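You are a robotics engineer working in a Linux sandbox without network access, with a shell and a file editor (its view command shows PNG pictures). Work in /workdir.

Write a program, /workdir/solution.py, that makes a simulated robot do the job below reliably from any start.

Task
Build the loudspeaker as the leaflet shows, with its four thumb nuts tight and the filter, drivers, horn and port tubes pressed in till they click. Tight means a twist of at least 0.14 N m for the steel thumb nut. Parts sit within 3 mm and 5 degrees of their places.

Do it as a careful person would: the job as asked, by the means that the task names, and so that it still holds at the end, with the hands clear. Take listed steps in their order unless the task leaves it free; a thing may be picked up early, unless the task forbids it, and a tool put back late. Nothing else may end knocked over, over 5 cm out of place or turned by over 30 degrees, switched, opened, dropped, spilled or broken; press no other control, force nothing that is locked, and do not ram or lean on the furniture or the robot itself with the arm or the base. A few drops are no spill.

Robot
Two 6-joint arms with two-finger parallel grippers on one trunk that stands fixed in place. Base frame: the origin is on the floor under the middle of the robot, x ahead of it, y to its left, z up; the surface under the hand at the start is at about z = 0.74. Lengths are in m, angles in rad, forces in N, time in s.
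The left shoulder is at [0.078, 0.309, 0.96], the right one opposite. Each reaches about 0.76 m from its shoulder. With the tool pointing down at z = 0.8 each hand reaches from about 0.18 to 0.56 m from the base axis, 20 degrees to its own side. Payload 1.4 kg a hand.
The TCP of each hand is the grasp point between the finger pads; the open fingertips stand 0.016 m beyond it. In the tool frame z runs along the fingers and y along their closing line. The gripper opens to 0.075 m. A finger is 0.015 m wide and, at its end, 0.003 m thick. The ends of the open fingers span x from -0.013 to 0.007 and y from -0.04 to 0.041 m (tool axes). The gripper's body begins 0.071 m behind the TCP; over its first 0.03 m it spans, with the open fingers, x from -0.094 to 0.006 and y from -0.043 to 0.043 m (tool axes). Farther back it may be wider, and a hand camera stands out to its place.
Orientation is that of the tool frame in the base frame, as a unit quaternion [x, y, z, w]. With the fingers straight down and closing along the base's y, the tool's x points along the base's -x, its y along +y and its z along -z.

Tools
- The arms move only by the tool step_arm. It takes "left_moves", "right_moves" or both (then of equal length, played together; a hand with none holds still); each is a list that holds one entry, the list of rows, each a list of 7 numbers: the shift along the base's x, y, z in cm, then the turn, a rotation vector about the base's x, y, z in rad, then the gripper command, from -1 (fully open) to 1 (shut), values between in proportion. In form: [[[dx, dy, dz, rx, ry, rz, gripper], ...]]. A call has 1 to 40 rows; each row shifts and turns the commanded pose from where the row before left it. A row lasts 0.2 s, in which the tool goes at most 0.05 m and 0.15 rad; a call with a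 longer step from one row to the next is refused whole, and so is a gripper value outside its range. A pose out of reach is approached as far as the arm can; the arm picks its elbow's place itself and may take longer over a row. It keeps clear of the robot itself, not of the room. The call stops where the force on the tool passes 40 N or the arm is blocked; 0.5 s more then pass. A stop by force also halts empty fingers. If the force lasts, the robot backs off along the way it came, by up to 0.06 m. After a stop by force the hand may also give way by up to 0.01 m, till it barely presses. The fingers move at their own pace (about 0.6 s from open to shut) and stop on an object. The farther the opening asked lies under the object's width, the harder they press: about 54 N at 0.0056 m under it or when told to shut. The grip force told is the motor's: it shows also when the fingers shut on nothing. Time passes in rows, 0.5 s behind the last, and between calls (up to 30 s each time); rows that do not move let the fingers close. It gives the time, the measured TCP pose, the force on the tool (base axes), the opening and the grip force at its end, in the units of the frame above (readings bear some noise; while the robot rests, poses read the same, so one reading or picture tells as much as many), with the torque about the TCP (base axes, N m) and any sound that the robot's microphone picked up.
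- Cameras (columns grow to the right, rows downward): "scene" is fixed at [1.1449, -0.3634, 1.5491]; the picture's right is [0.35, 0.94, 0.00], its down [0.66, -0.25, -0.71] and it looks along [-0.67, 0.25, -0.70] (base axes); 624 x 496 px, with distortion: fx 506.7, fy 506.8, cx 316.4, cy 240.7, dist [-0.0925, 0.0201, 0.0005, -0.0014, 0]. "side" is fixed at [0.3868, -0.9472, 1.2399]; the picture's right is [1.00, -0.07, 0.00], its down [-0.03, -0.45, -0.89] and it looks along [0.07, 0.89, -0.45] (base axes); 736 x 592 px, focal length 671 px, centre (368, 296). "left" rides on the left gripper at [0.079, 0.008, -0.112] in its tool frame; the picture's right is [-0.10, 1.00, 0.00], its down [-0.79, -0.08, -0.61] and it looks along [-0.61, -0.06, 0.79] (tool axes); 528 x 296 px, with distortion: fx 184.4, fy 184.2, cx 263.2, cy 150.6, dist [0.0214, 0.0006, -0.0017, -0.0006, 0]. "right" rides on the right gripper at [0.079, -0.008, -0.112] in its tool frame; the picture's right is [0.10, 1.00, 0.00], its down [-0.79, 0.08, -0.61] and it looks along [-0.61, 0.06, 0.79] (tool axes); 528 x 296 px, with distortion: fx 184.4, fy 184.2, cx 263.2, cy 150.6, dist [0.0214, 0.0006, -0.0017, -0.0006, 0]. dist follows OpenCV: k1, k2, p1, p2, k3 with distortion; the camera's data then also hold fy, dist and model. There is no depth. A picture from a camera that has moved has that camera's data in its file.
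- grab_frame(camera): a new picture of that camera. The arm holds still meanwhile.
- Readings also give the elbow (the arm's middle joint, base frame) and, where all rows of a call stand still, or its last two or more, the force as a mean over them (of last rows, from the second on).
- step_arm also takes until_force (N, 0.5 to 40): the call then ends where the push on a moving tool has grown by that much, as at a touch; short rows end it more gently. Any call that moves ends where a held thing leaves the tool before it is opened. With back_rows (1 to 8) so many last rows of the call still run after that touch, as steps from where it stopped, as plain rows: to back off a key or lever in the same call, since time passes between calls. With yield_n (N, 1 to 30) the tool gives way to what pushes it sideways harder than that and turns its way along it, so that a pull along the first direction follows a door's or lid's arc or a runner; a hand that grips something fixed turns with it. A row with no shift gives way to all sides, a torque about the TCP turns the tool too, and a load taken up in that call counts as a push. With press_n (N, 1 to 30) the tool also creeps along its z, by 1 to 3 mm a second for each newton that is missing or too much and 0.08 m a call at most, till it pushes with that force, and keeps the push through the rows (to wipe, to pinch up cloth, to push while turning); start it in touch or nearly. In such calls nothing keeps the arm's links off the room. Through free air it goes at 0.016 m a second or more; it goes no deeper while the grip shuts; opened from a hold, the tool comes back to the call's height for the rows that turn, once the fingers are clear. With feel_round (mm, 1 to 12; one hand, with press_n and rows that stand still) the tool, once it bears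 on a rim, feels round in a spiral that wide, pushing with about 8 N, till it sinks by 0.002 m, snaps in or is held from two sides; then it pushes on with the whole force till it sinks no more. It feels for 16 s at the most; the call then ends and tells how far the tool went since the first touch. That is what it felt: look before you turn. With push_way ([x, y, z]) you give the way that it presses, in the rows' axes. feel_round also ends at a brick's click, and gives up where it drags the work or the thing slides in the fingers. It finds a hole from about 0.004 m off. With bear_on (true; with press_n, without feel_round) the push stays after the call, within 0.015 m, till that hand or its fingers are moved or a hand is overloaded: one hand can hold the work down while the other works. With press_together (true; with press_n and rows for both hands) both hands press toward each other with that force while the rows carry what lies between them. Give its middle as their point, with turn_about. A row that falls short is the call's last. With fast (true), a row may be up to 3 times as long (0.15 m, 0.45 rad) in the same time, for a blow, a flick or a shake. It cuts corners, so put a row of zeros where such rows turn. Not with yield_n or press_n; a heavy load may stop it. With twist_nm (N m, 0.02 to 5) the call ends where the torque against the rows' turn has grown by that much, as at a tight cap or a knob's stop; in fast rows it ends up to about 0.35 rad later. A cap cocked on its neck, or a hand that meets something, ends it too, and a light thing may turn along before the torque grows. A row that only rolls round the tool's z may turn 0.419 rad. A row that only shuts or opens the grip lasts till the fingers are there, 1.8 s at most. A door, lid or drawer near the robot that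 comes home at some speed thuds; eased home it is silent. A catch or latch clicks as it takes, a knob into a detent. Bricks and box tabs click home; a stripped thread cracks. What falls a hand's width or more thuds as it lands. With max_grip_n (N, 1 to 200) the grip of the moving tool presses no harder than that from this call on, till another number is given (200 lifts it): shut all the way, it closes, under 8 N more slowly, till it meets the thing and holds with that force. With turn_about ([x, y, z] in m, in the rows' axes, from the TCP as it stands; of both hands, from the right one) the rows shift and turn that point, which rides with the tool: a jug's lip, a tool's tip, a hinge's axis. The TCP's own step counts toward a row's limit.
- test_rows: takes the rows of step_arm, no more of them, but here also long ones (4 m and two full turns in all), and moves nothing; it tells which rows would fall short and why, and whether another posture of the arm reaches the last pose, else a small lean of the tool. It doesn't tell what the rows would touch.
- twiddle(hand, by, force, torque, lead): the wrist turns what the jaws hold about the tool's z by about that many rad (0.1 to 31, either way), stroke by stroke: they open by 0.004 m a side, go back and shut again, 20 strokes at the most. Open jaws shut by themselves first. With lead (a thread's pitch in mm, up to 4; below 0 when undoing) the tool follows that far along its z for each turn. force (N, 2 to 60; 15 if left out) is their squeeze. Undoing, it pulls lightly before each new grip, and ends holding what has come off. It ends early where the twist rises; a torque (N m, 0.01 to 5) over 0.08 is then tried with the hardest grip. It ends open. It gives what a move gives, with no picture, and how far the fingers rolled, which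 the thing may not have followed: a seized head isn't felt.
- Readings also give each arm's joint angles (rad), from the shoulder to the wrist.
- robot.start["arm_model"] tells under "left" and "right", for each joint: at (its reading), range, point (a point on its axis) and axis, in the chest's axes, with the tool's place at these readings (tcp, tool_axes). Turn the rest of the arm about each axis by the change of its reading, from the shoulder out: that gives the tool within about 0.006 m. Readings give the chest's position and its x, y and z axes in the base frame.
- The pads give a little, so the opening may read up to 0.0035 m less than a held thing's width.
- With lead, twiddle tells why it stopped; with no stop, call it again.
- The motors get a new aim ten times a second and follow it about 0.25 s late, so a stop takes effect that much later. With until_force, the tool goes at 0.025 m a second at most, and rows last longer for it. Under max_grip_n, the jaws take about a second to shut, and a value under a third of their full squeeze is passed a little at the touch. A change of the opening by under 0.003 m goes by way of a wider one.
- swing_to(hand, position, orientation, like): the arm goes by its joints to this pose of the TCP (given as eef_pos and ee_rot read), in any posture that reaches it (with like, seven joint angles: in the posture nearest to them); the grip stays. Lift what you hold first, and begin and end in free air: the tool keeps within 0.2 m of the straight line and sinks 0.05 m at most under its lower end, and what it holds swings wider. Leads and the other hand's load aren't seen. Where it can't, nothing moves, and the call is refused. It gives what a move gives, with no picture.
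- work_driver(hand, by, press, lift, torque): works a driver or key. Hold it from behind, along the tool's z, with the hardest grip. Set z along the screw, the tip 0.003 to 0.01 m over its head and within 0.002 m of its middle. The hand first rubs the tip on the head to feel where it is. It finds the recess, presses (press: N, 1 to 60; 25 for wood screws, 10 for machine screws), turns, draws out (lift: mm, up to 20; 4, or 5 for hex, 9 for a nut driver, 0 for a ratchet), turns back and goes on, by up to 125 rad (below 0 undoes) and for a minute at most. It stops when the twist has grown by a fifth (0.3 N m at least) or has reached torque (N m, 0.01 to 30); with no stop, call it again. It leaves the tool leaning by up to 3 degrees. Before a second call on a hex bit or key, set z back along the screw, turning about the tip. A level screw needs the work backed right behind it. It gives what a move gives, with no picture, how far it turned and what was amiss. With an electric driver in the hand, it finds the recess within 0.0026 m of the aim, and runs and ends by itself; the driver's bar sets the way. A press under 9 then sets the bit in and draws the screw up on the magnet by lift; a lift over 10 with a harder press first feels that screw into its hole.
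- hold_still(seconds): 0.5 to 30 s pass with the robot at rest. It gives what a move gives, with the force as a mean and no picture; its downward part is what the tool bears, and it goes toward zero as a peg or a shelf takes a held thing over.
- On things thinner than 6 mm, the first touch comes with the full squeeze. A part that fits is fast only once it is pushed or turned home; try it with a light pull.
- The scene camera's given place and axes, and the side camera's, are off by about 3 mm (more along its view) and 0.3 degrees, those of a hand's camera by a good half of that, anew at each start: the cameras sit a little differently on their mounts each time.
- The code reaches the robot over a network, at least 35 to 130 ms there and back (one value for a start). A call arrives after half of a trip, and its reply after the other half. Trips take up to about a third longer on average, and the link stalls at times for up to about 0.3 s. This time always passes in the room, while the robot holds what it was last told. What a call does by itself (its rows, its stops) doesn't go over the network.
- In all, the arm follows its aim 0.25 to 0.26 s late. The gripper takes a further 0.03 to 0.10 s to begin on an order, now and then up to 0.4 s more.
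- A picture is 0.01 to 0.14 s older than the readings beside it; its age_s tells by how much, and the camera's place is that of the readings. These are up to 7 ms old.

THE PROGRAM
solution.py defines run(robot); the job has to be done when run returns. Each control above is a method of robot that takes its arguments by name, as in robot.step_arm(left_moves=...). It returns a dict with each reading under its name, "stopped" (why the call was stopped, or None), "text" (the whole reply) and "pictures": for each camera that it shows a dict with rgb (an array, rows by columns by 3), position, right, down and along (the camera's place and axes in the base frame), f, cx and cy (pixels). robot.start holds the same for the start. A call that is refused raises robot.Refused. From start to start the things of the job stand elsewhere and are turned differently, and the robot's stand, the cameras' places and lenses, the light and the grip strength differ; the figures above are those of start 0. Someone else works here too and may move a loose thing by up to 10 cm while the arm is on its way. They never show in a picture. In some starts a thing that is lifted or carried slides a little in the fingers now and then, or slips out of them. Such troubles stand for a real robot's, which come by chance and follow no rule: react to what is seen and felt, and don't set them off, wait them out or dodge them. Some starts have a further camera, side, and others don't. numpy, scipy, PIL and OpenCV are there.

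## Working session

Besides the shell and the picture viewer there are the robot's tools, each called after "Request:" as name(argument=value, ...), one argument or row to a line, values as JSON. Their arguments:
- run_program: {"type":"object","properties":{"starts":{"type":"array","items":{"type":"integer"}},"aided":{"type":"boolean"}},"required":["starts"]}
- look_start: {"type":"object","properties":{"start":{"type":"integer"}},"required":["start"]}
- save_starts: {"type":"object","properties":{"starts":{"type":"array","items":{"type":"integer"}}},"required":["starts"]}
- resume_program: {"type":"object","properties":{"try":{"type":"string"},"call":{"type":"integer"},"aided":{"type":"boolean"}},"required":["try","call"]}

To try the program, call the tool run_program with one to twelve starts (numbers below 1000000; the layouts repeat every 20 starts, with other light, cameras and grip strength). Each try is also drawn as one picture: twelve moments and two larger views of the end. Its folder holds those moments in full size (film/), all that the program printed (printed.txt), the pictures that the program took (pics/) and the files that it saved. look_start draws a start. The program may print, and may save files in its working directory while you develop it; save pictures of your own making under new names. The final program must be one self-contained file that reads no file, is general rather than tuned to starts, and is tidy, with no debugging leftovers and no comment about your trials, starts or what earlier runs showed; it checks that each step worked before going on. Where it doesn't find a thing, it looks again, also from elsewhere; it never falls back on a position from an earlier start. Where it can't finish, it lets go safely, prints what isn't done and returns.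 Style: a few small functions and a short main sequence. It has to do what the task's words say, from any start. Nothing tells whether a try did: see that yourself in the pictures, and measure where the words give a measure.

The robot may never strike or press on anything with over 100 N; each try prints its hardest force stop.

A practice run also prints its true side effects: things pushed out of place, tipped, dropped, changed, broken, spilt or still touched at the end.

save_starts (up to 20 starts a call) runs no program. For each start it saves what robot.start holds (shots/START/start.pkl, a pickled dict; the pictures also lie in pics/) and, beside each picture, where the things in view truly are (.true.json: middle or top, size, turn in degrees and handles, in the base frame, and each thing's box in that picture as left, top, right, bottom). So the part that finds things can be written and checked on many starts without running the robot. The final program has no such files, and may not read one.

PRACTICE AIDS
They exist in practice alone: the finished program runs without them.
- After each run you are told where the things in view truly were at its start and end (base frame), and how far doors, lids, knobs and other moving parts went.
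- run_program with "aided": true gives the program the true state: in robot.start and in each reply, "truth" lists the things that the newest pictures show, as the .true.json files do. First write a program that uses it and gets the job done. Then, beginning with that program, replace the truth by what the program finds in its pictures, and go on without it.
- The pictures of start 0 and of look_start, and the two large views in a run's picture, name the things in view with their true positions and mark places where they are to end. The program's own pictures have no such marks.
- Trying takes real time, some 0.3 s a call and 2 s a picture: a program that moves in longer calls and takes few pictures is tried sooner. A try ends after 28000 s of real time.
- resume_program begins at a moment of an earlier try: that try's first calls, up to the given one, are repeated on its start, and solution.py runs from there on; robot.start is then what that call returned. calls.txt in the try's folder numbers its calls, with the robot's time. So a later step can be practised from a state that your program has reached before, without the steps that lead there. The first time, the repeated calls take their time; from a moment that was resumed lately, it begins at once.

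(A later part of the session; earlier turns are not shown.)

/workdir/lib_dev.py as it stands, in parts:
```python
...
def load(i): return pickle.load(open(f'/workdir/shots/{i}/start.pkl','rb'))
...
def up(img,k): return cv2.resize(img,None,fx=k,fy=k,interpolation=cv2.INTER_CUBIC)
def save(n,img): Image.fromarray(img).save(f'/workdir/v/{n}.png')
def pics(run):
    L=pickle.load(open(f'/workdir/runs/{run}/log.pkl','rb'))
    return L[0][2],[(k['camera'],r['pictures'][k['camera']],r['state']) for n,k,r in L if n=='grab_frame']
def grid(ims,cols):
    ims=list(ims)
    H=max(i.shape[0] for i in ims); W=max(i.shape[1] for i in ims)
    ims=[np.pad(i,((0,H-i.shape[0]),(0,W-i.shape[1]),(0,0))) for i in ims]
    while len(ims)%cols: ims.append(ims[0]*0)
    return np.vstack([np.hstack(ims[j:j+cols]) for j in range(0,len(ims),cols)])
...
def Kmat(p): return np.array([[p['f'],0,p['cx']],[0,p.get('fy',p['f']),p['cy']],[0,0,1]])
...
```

View /workdir/v/a.png

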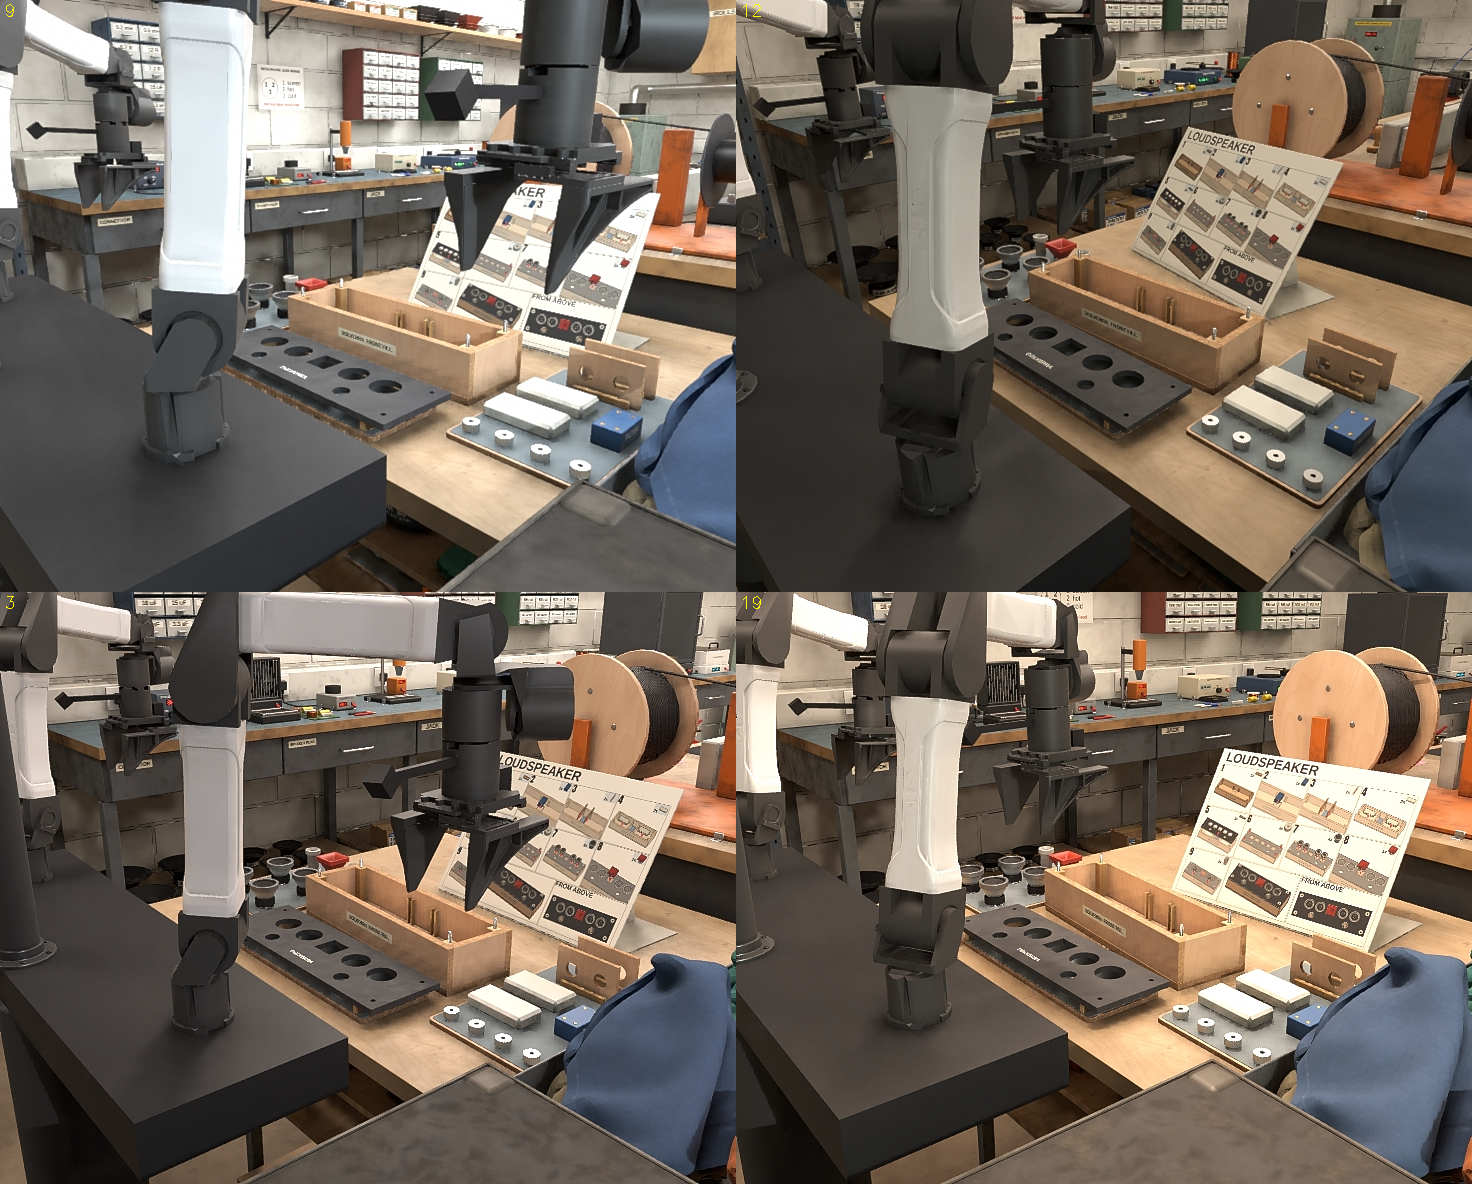

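```bash
cd /workdir; cat >> lib_dev.py <<'E'
def ray(p,uv):
    uv=np.atleast_2d(np.array(uv,float))
    n=cv2.undistortPoints(uv[:,None],Kmat(p),np.array(p.get('dist',[0]*5),float))[:,0]
    return n[:,:1]*p['right']+n[:,1:]*p['down']+p['along']
def proj(p,X):
    R=np.array([p['right'],p['down'],p['along']]); c=(np.atleast_2d(X)-p['position'])@R.T
    x,y=c[:,0]/c[:,2],c[:,1]/c[:,2]; k1,k2,p1,p2,k3=p.get('dist',[0]*5); r=x*x+y*y; g=1+k1*r+k2*r*r
    return np.c_[p['f']*(x*g+2*p1*x*y+p2*(r+2*x*x))+p['cx'],p.get('fy',p['f'])*(y*g+p1*(r+2*y*y)+2*p2*x*y)+p['cy']]
def tri(obs):
    A=np.zeros((3,3)); b=np.zeros(3)
    for p,uv in obs:
        d=ray(p,uv)[0]; d/=np.linalg.norm(d); M=np.eye(3)-np.outer(d,d); A+=M; b+=M@p['position']
    return np.linalg.solve(A,b)
E
cat > leaf.py <<'E'
from lib_dev import *
import glob
a=load(19)['pictures']['side']; b=load(0)['pictures']['side']; c=load(12)['pictures']['side']
TL=tri([(a,(488,157)),(b,(637.5,119)),(c,(450,128))]); BR=tri([(a,(630,359)),(b,(658,422)),(c,(531,316))]); BL=tri([(a,(427,303)),(b,(530,273)),(c,(396,253))])
print(TL,BR,BL)
W,H=1600,1160
u,v=np.meshgrid(np.linspace(-.03,1.03,W),np.linspace(-.03,1.03,H))
X=TL+u.reshape(-1,1)*(BR-BL)+v.reshape(-1,1)*(BL-TL)
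def rect(p):
    m=proj(p,X).astype(np.float32).reshape(H,W,2); return cv2.remap(p['rgb'],m[...,0],m[...,1],cv2.INTER_CUBIC)
ref=rect(a); sift=cv2.SIFT_create(1500)
def feat(im): return sift.detectAndCompute(cv2.resize(cv2.cvtColor(im,cv2.COLOR_RGB2GRAY),None,fx=.33,fy=.33,interpolation=cv2.INTER_AREA),None)
k0,d0=feat(ref); outs=[]
for run in ('003_start0','003_start4','003_start10','003_start15'):
    s,P=pics(run)
    for i in (0,1,2,22,23):
        im=rect(P[i][1]); k,d=feat(im)
        m=[x for x,y in cv2.BFMatcher().knnMatch(d,d0,k=2) if x.distance<.8*y.distance]
        if len(m)<12: continue
        Hm,inl=cv2.findHomography(np.float32([k[x.queryIdx].pt for x in m])/.33,np.float32([k0[x.trainIdx].pt for x in m])/.33,cv2.RANSAC,6)
        w=cv2.warpPerspective(im,Hm,(W,H)); print(run,i,inl.sum())
        if inl.sum()>20: outs.append(w)
top=[]
for cx in range(4):
    sl=np.s_[130:490,20+cx*385:20+cx*385+410]
    g=lambda im: cv2.GaussianBlur(cv2.cvtColor(im[sl],cv2.COLOR_RGB2GRAY).astype(np.float32),(0,0),2)
    acc=[]
    for w in outs:
        try:
            cc,M=cv2.findTransformECC(g(ref),g(w),np.eye(3,dtype=np.float32),cv2.MOTION_HOMOGRAPHY,(3,60,1e-5))
            if cc>.85: acc.append(cv2.warpPerspective(w[sl],M,(410,360),flags=cv2.WARP_INVERSE_MAP+cv2.INTER_CUBIC,borderMode=cv2.BORDER_REPLICATE))
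        except cv2.error: pass
    print(cx,len(acc)); m=np.mean(acc,0).astype(np.float32); m=m+1.5*(m-cv2.GaussianBlur(m,(0,0),4))
    top.append(up(m.clip(0,255).astype(np.uint8),2))
save('a',grid(top,2)); save('b',cv2.resize(ref,None,fx=.7,fy=.7))
E
python3 leaf.py
```

```text
[0.89085927 0.08212412 1.01485762] [ 0.83121957 -0.2546541   0.71132757] [0.75241627 0.0951311  0.75335207]
003_start0 0 98
003_start0 1 86
003_start0 2 89
003_start0 22 68
003_start0 23 51
003_start4 0 21
003_start4 1 23
003_start4 2 20
003_start4 22 47
003_start4 23 43
003_start10 0 65
003_start10 1 56
003_start10 2 58
003_start10 22 44
003_start10 23 33
003_start15 0 87
003_start15 1 85
003_start15 2 74
003_start15 22 9
003_start15 23 7
0 9
1 11
2 17
3 10
```

View /workdir/v/a.png

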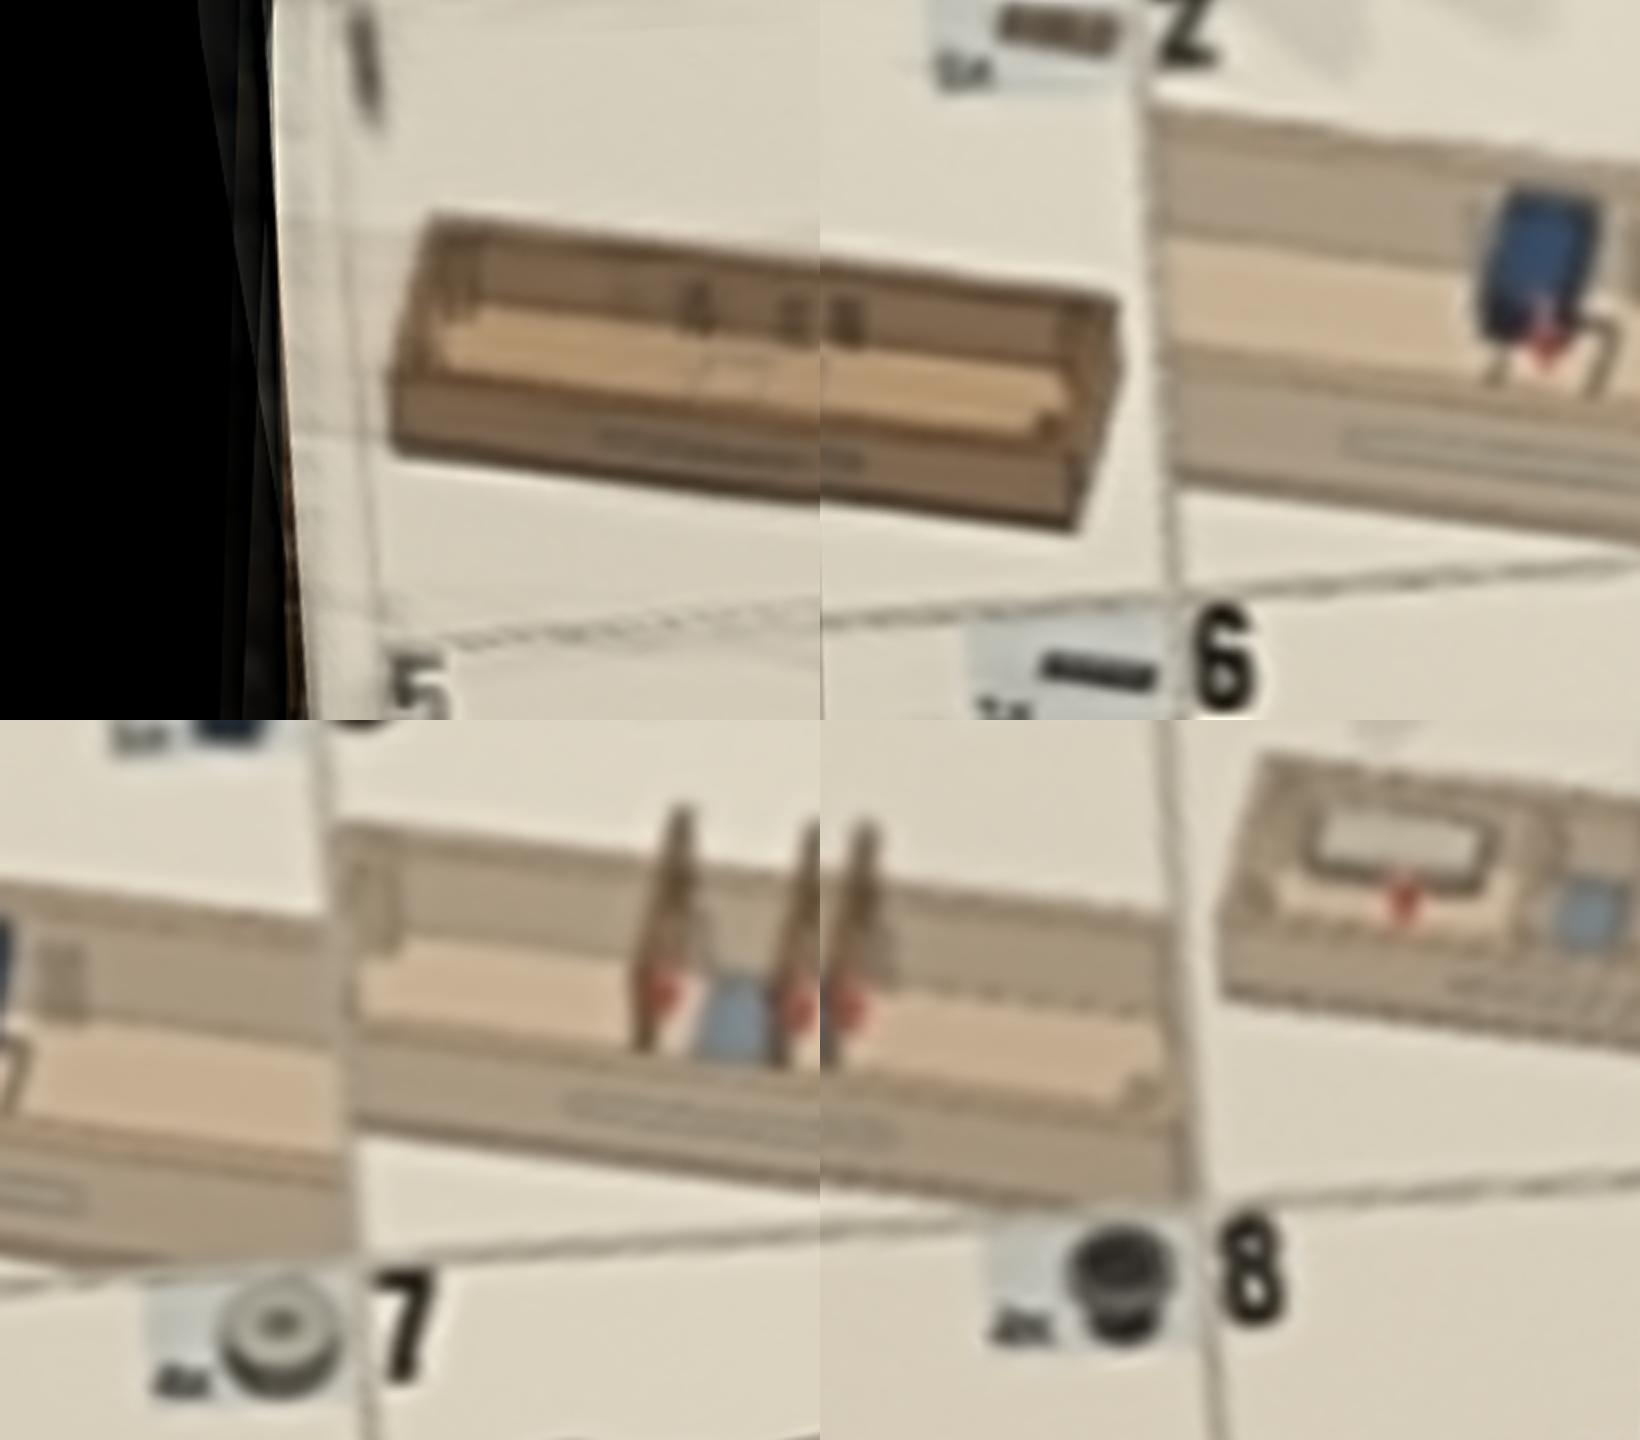

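View /workdir/v/b.png

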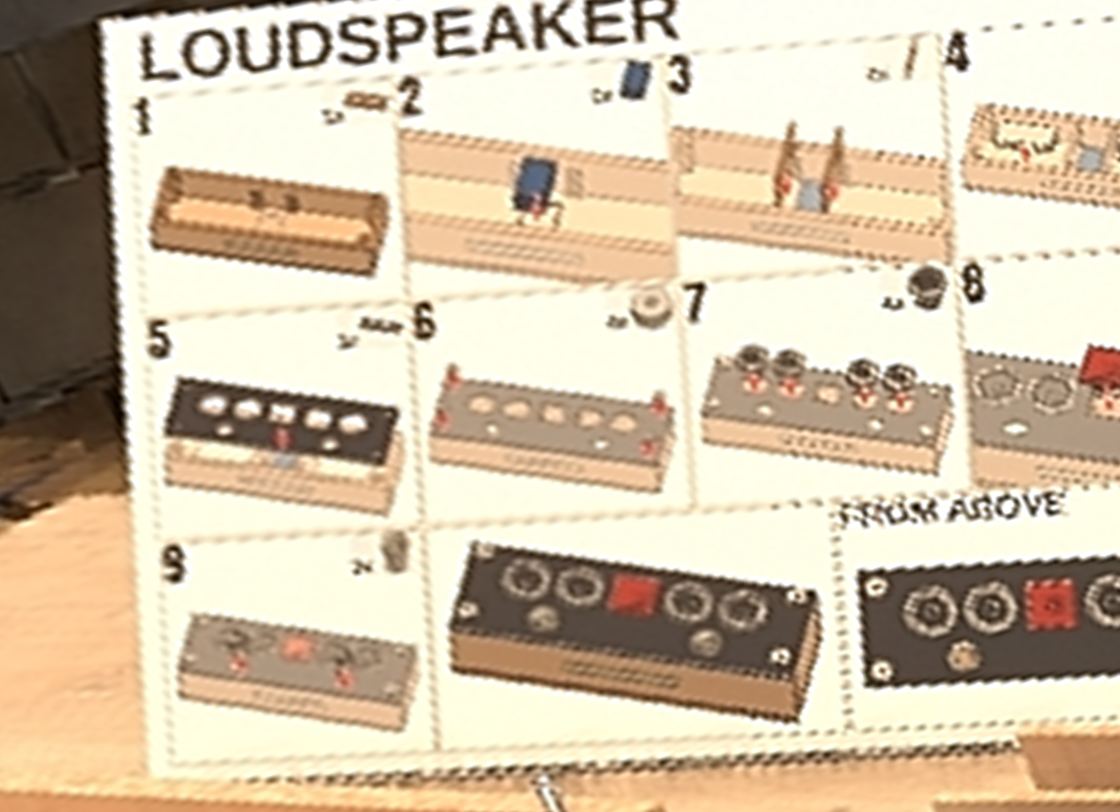

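View /workdir/runs/003_start4/film.png

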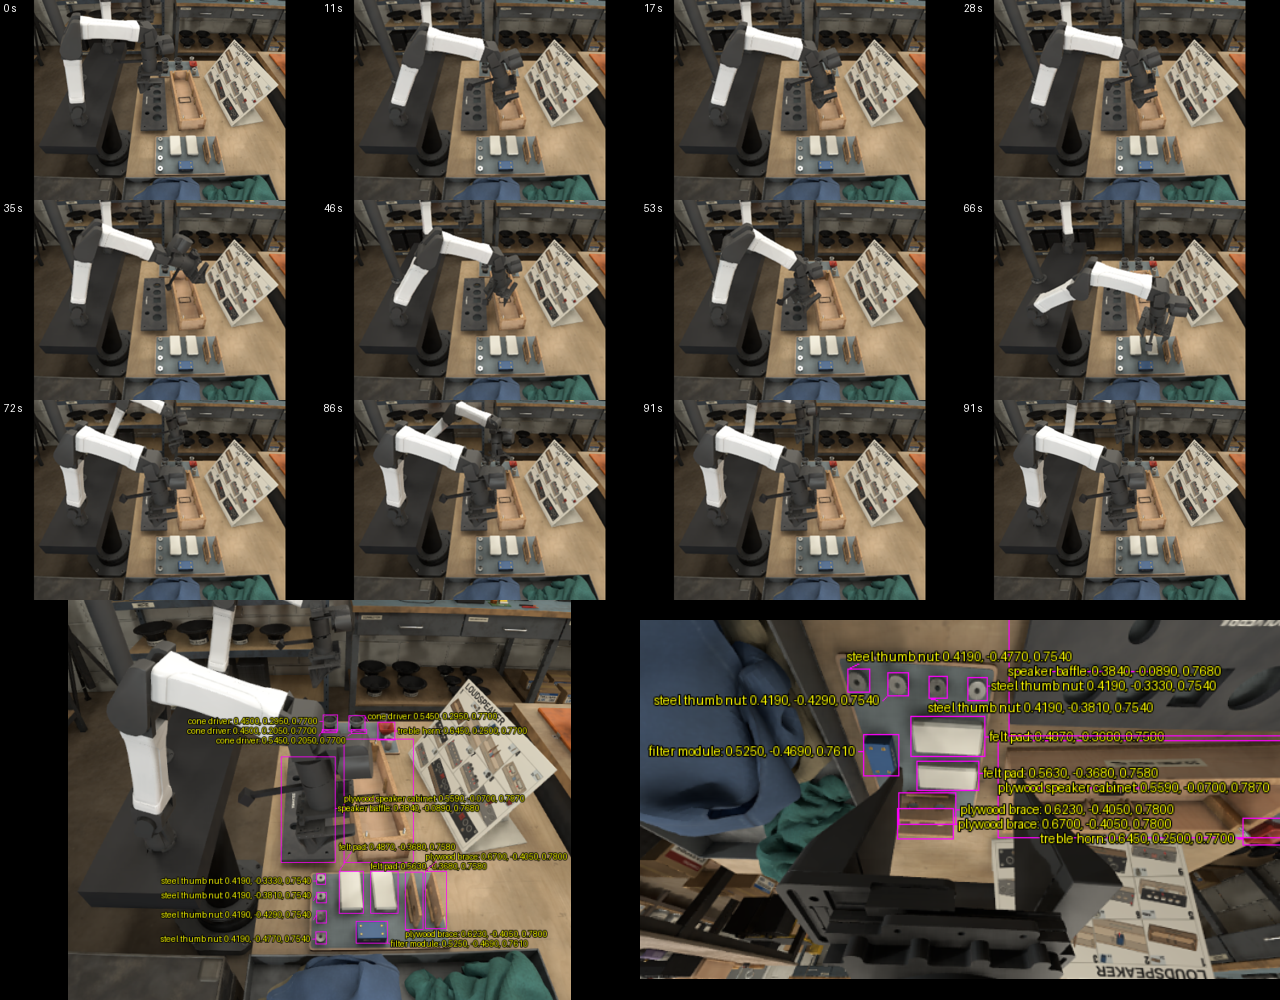

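```bash
cd /workdir; python3 -c "
from lib_dev import *
for run in ('003_start0','003_start4','003_start10','003_start15'):
    s,P=pics(run)
    print(run,[round(float(cv2.Laplacian(cv2.cvtColor(P[i][1]['rgb'],cv2.COLOR_RGB2GRAY),cv2.CV_32F).std()),1) for i in (4,18)])
s,P=pics('003_start10')
def c(i,x0,y0,w=160,h=110,k=5): return up(P[i][1]['rgb'][y0:y0+h,x0:x0+w][::-1,::-1],k)
s,P=pics('003_start0')
save('a',grid([c(4,190,15),c(12,190,5),c(18,130,0),c(19,200,30),c(12,368,10),c(10,180,40)],2))
"
```

```text
003_start0 [15.4, 29.8]
003_start4 [9.8, 18.2]
003_start10 [14.3, 20.9]
003_start15 [33.6, 14.1]
```

View /workdir/v/a.png

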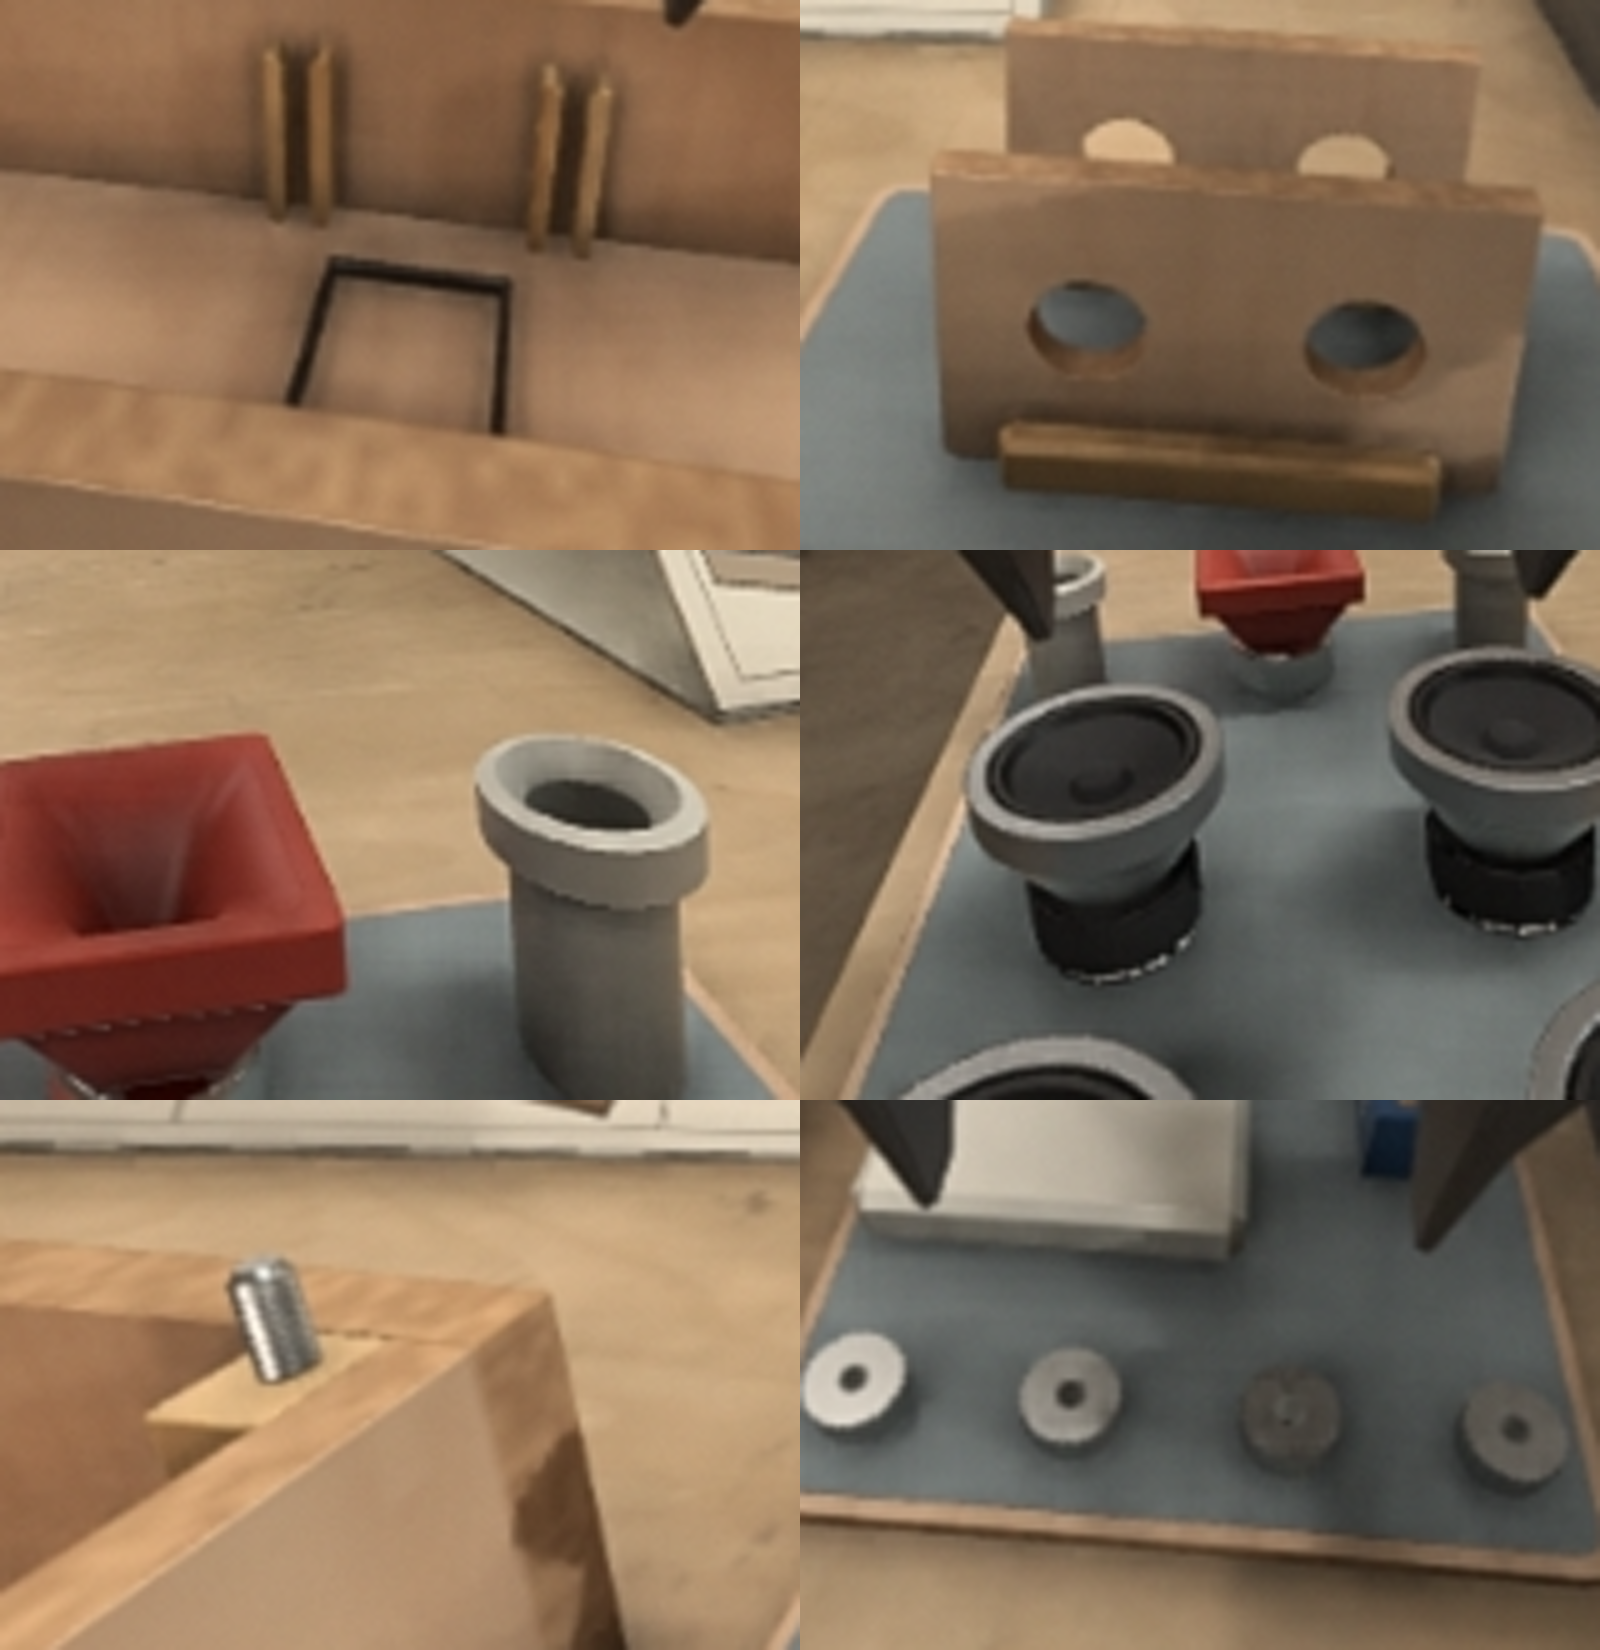

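```bash
cd /workdir; cat >> lib_dev.py <<'E'
def onz(p,uv,z):
    d=ray(p,uv); return p['position']+d*((z-p['position'][2])/d[:,2:])
E
python3 -c "
from lib_dev import *; from kin import rv
np.set_printoptions(precision=1,suppress=True)
p=load(0)['pictures']['side']
def m(pts,z,c,yaw):
    X=onz(p,np.array(pts)/3+[250,190],z); return ((X-[*c,0])@rv([0,0,np.radians(yaw)]))[:,:2]*1000
C=([.557,-.08],-4)
for z in (.815,.818,.821): print(z,m([(457,492),(785,490),(424,122),(645,120),(503,466),(733,465),(457,131),(620,131)],z,*C).tolist().__repr__()[:0],m([(457,492),(785,490),(424,122),(645,120),(503,466),(733,465),(457,131),(620,131)],z,*C).ravel())
print('foot',m([(455,648),(770,648)],.74,*C).ravel())
print('sock',m([(498,366),(631,366),(633,408),(502,408)],.752,*C).ravel())
print('guide',m([(660,365),(675,427),(600,241),(625,241)],.749,*C).ravel())
B=([.396,-.081],-1)
print(m([(82,610),(407,598),(122,205),(347,199),(131,581),(357,573),(152,216),(316,212),(279,502),(227,502),(275,430),(268,306),(265,255),(230,346),(313,345),(315,383),(230,385),(160,469),(133,469),(168,283)],.773,*B))
print('matR',m([(255,705),(975,672),(1190,998)],.748,[0,0],0))
print('matL',m([(240,103),(703,207),(245,212)],.748,[0,0],0))
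p=load(0)['pictures']['scene']
def n(pts,z): return onz(p,np.array(pts)/3+[100,160],z)[:,:2]*1000
print('R',n([(72,397),(340,329),(455,687),(130,790)],.748)); print('L',n([(930,183),(1125,448),(1347,370)],.748)); print('port',n([(1138,352),(1305,298)],.793),n([(1222,325)],.793))
"
```

```text
0.815  [ -65.8 -194.3   65.1 -193.2  -65.   208.    62.8  210.7  -46.1 -174.4
   47.7 -173.9  -46.7  193.9   46.3  193.5]
0.818  [ -66.1 -199.1   63.9 -198.1  -65.3  200.3   61.6  203.   -46.5 -179.4
   46.6 -178.9  -47.1  186.3   45.2  186. ]
0.821  [ -66.4 -203.9   62.7 -202.9  -65.6  192.6   60.4  195.3  -47.  -184.3
   45.5 -183.9  -47.6  178.8   44.1  178.4]
foot [ -65.  -195.7   65.6 -196.2]
sock [-32.4  28.3  35.6  28.   31.1 -15.5 -33.4 -15.2]
guide [ 51.5  34.6  50.  -29.   37.8 187.   52.3 187. ]
[[ -65.2 -199.5]
 [  64.7 -198.5]
 [ -68.   201.5]
 [  61.8  202.8]
 [ -46.6 -180.3]
 [  45.6 -179.7]
 [ -50.3  184.9]
 [  43.1  185.3]
 [  14.9 -123.4]
 [  -7.6 -122.2]
 [  14.5  -61.2]
 [  13.6   66.9]
 [  13.1  129.1]
 [  -6.1   23.4]
 [  35.2   22.1]
 [  34.7  -17.2]
 [  -6.2  -16.9]
 [ -37.4  -92.9]
 [ -49.5  -92.2]
 [ -38.9   97.1]]
matR [[ 394.6 -312.8]
 [ 683.  -312.8]
 [ 692.3 -487.1]]
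matL [[403.9 346.6]
 [679.3 150.1]
 [402.7 162.9]]
R [[ 390.6 -505.6]
 [ 392.8 -317.8]
 [ 692.5 -315.5]
 [ 693.  -503.9]]
L [[402.3 147.4]
 [680.1 147.6]
 [678.4 334.7]]
port [[640.6 171.4]
 [640.1 310.2]] [[640.4 239.6]]
```

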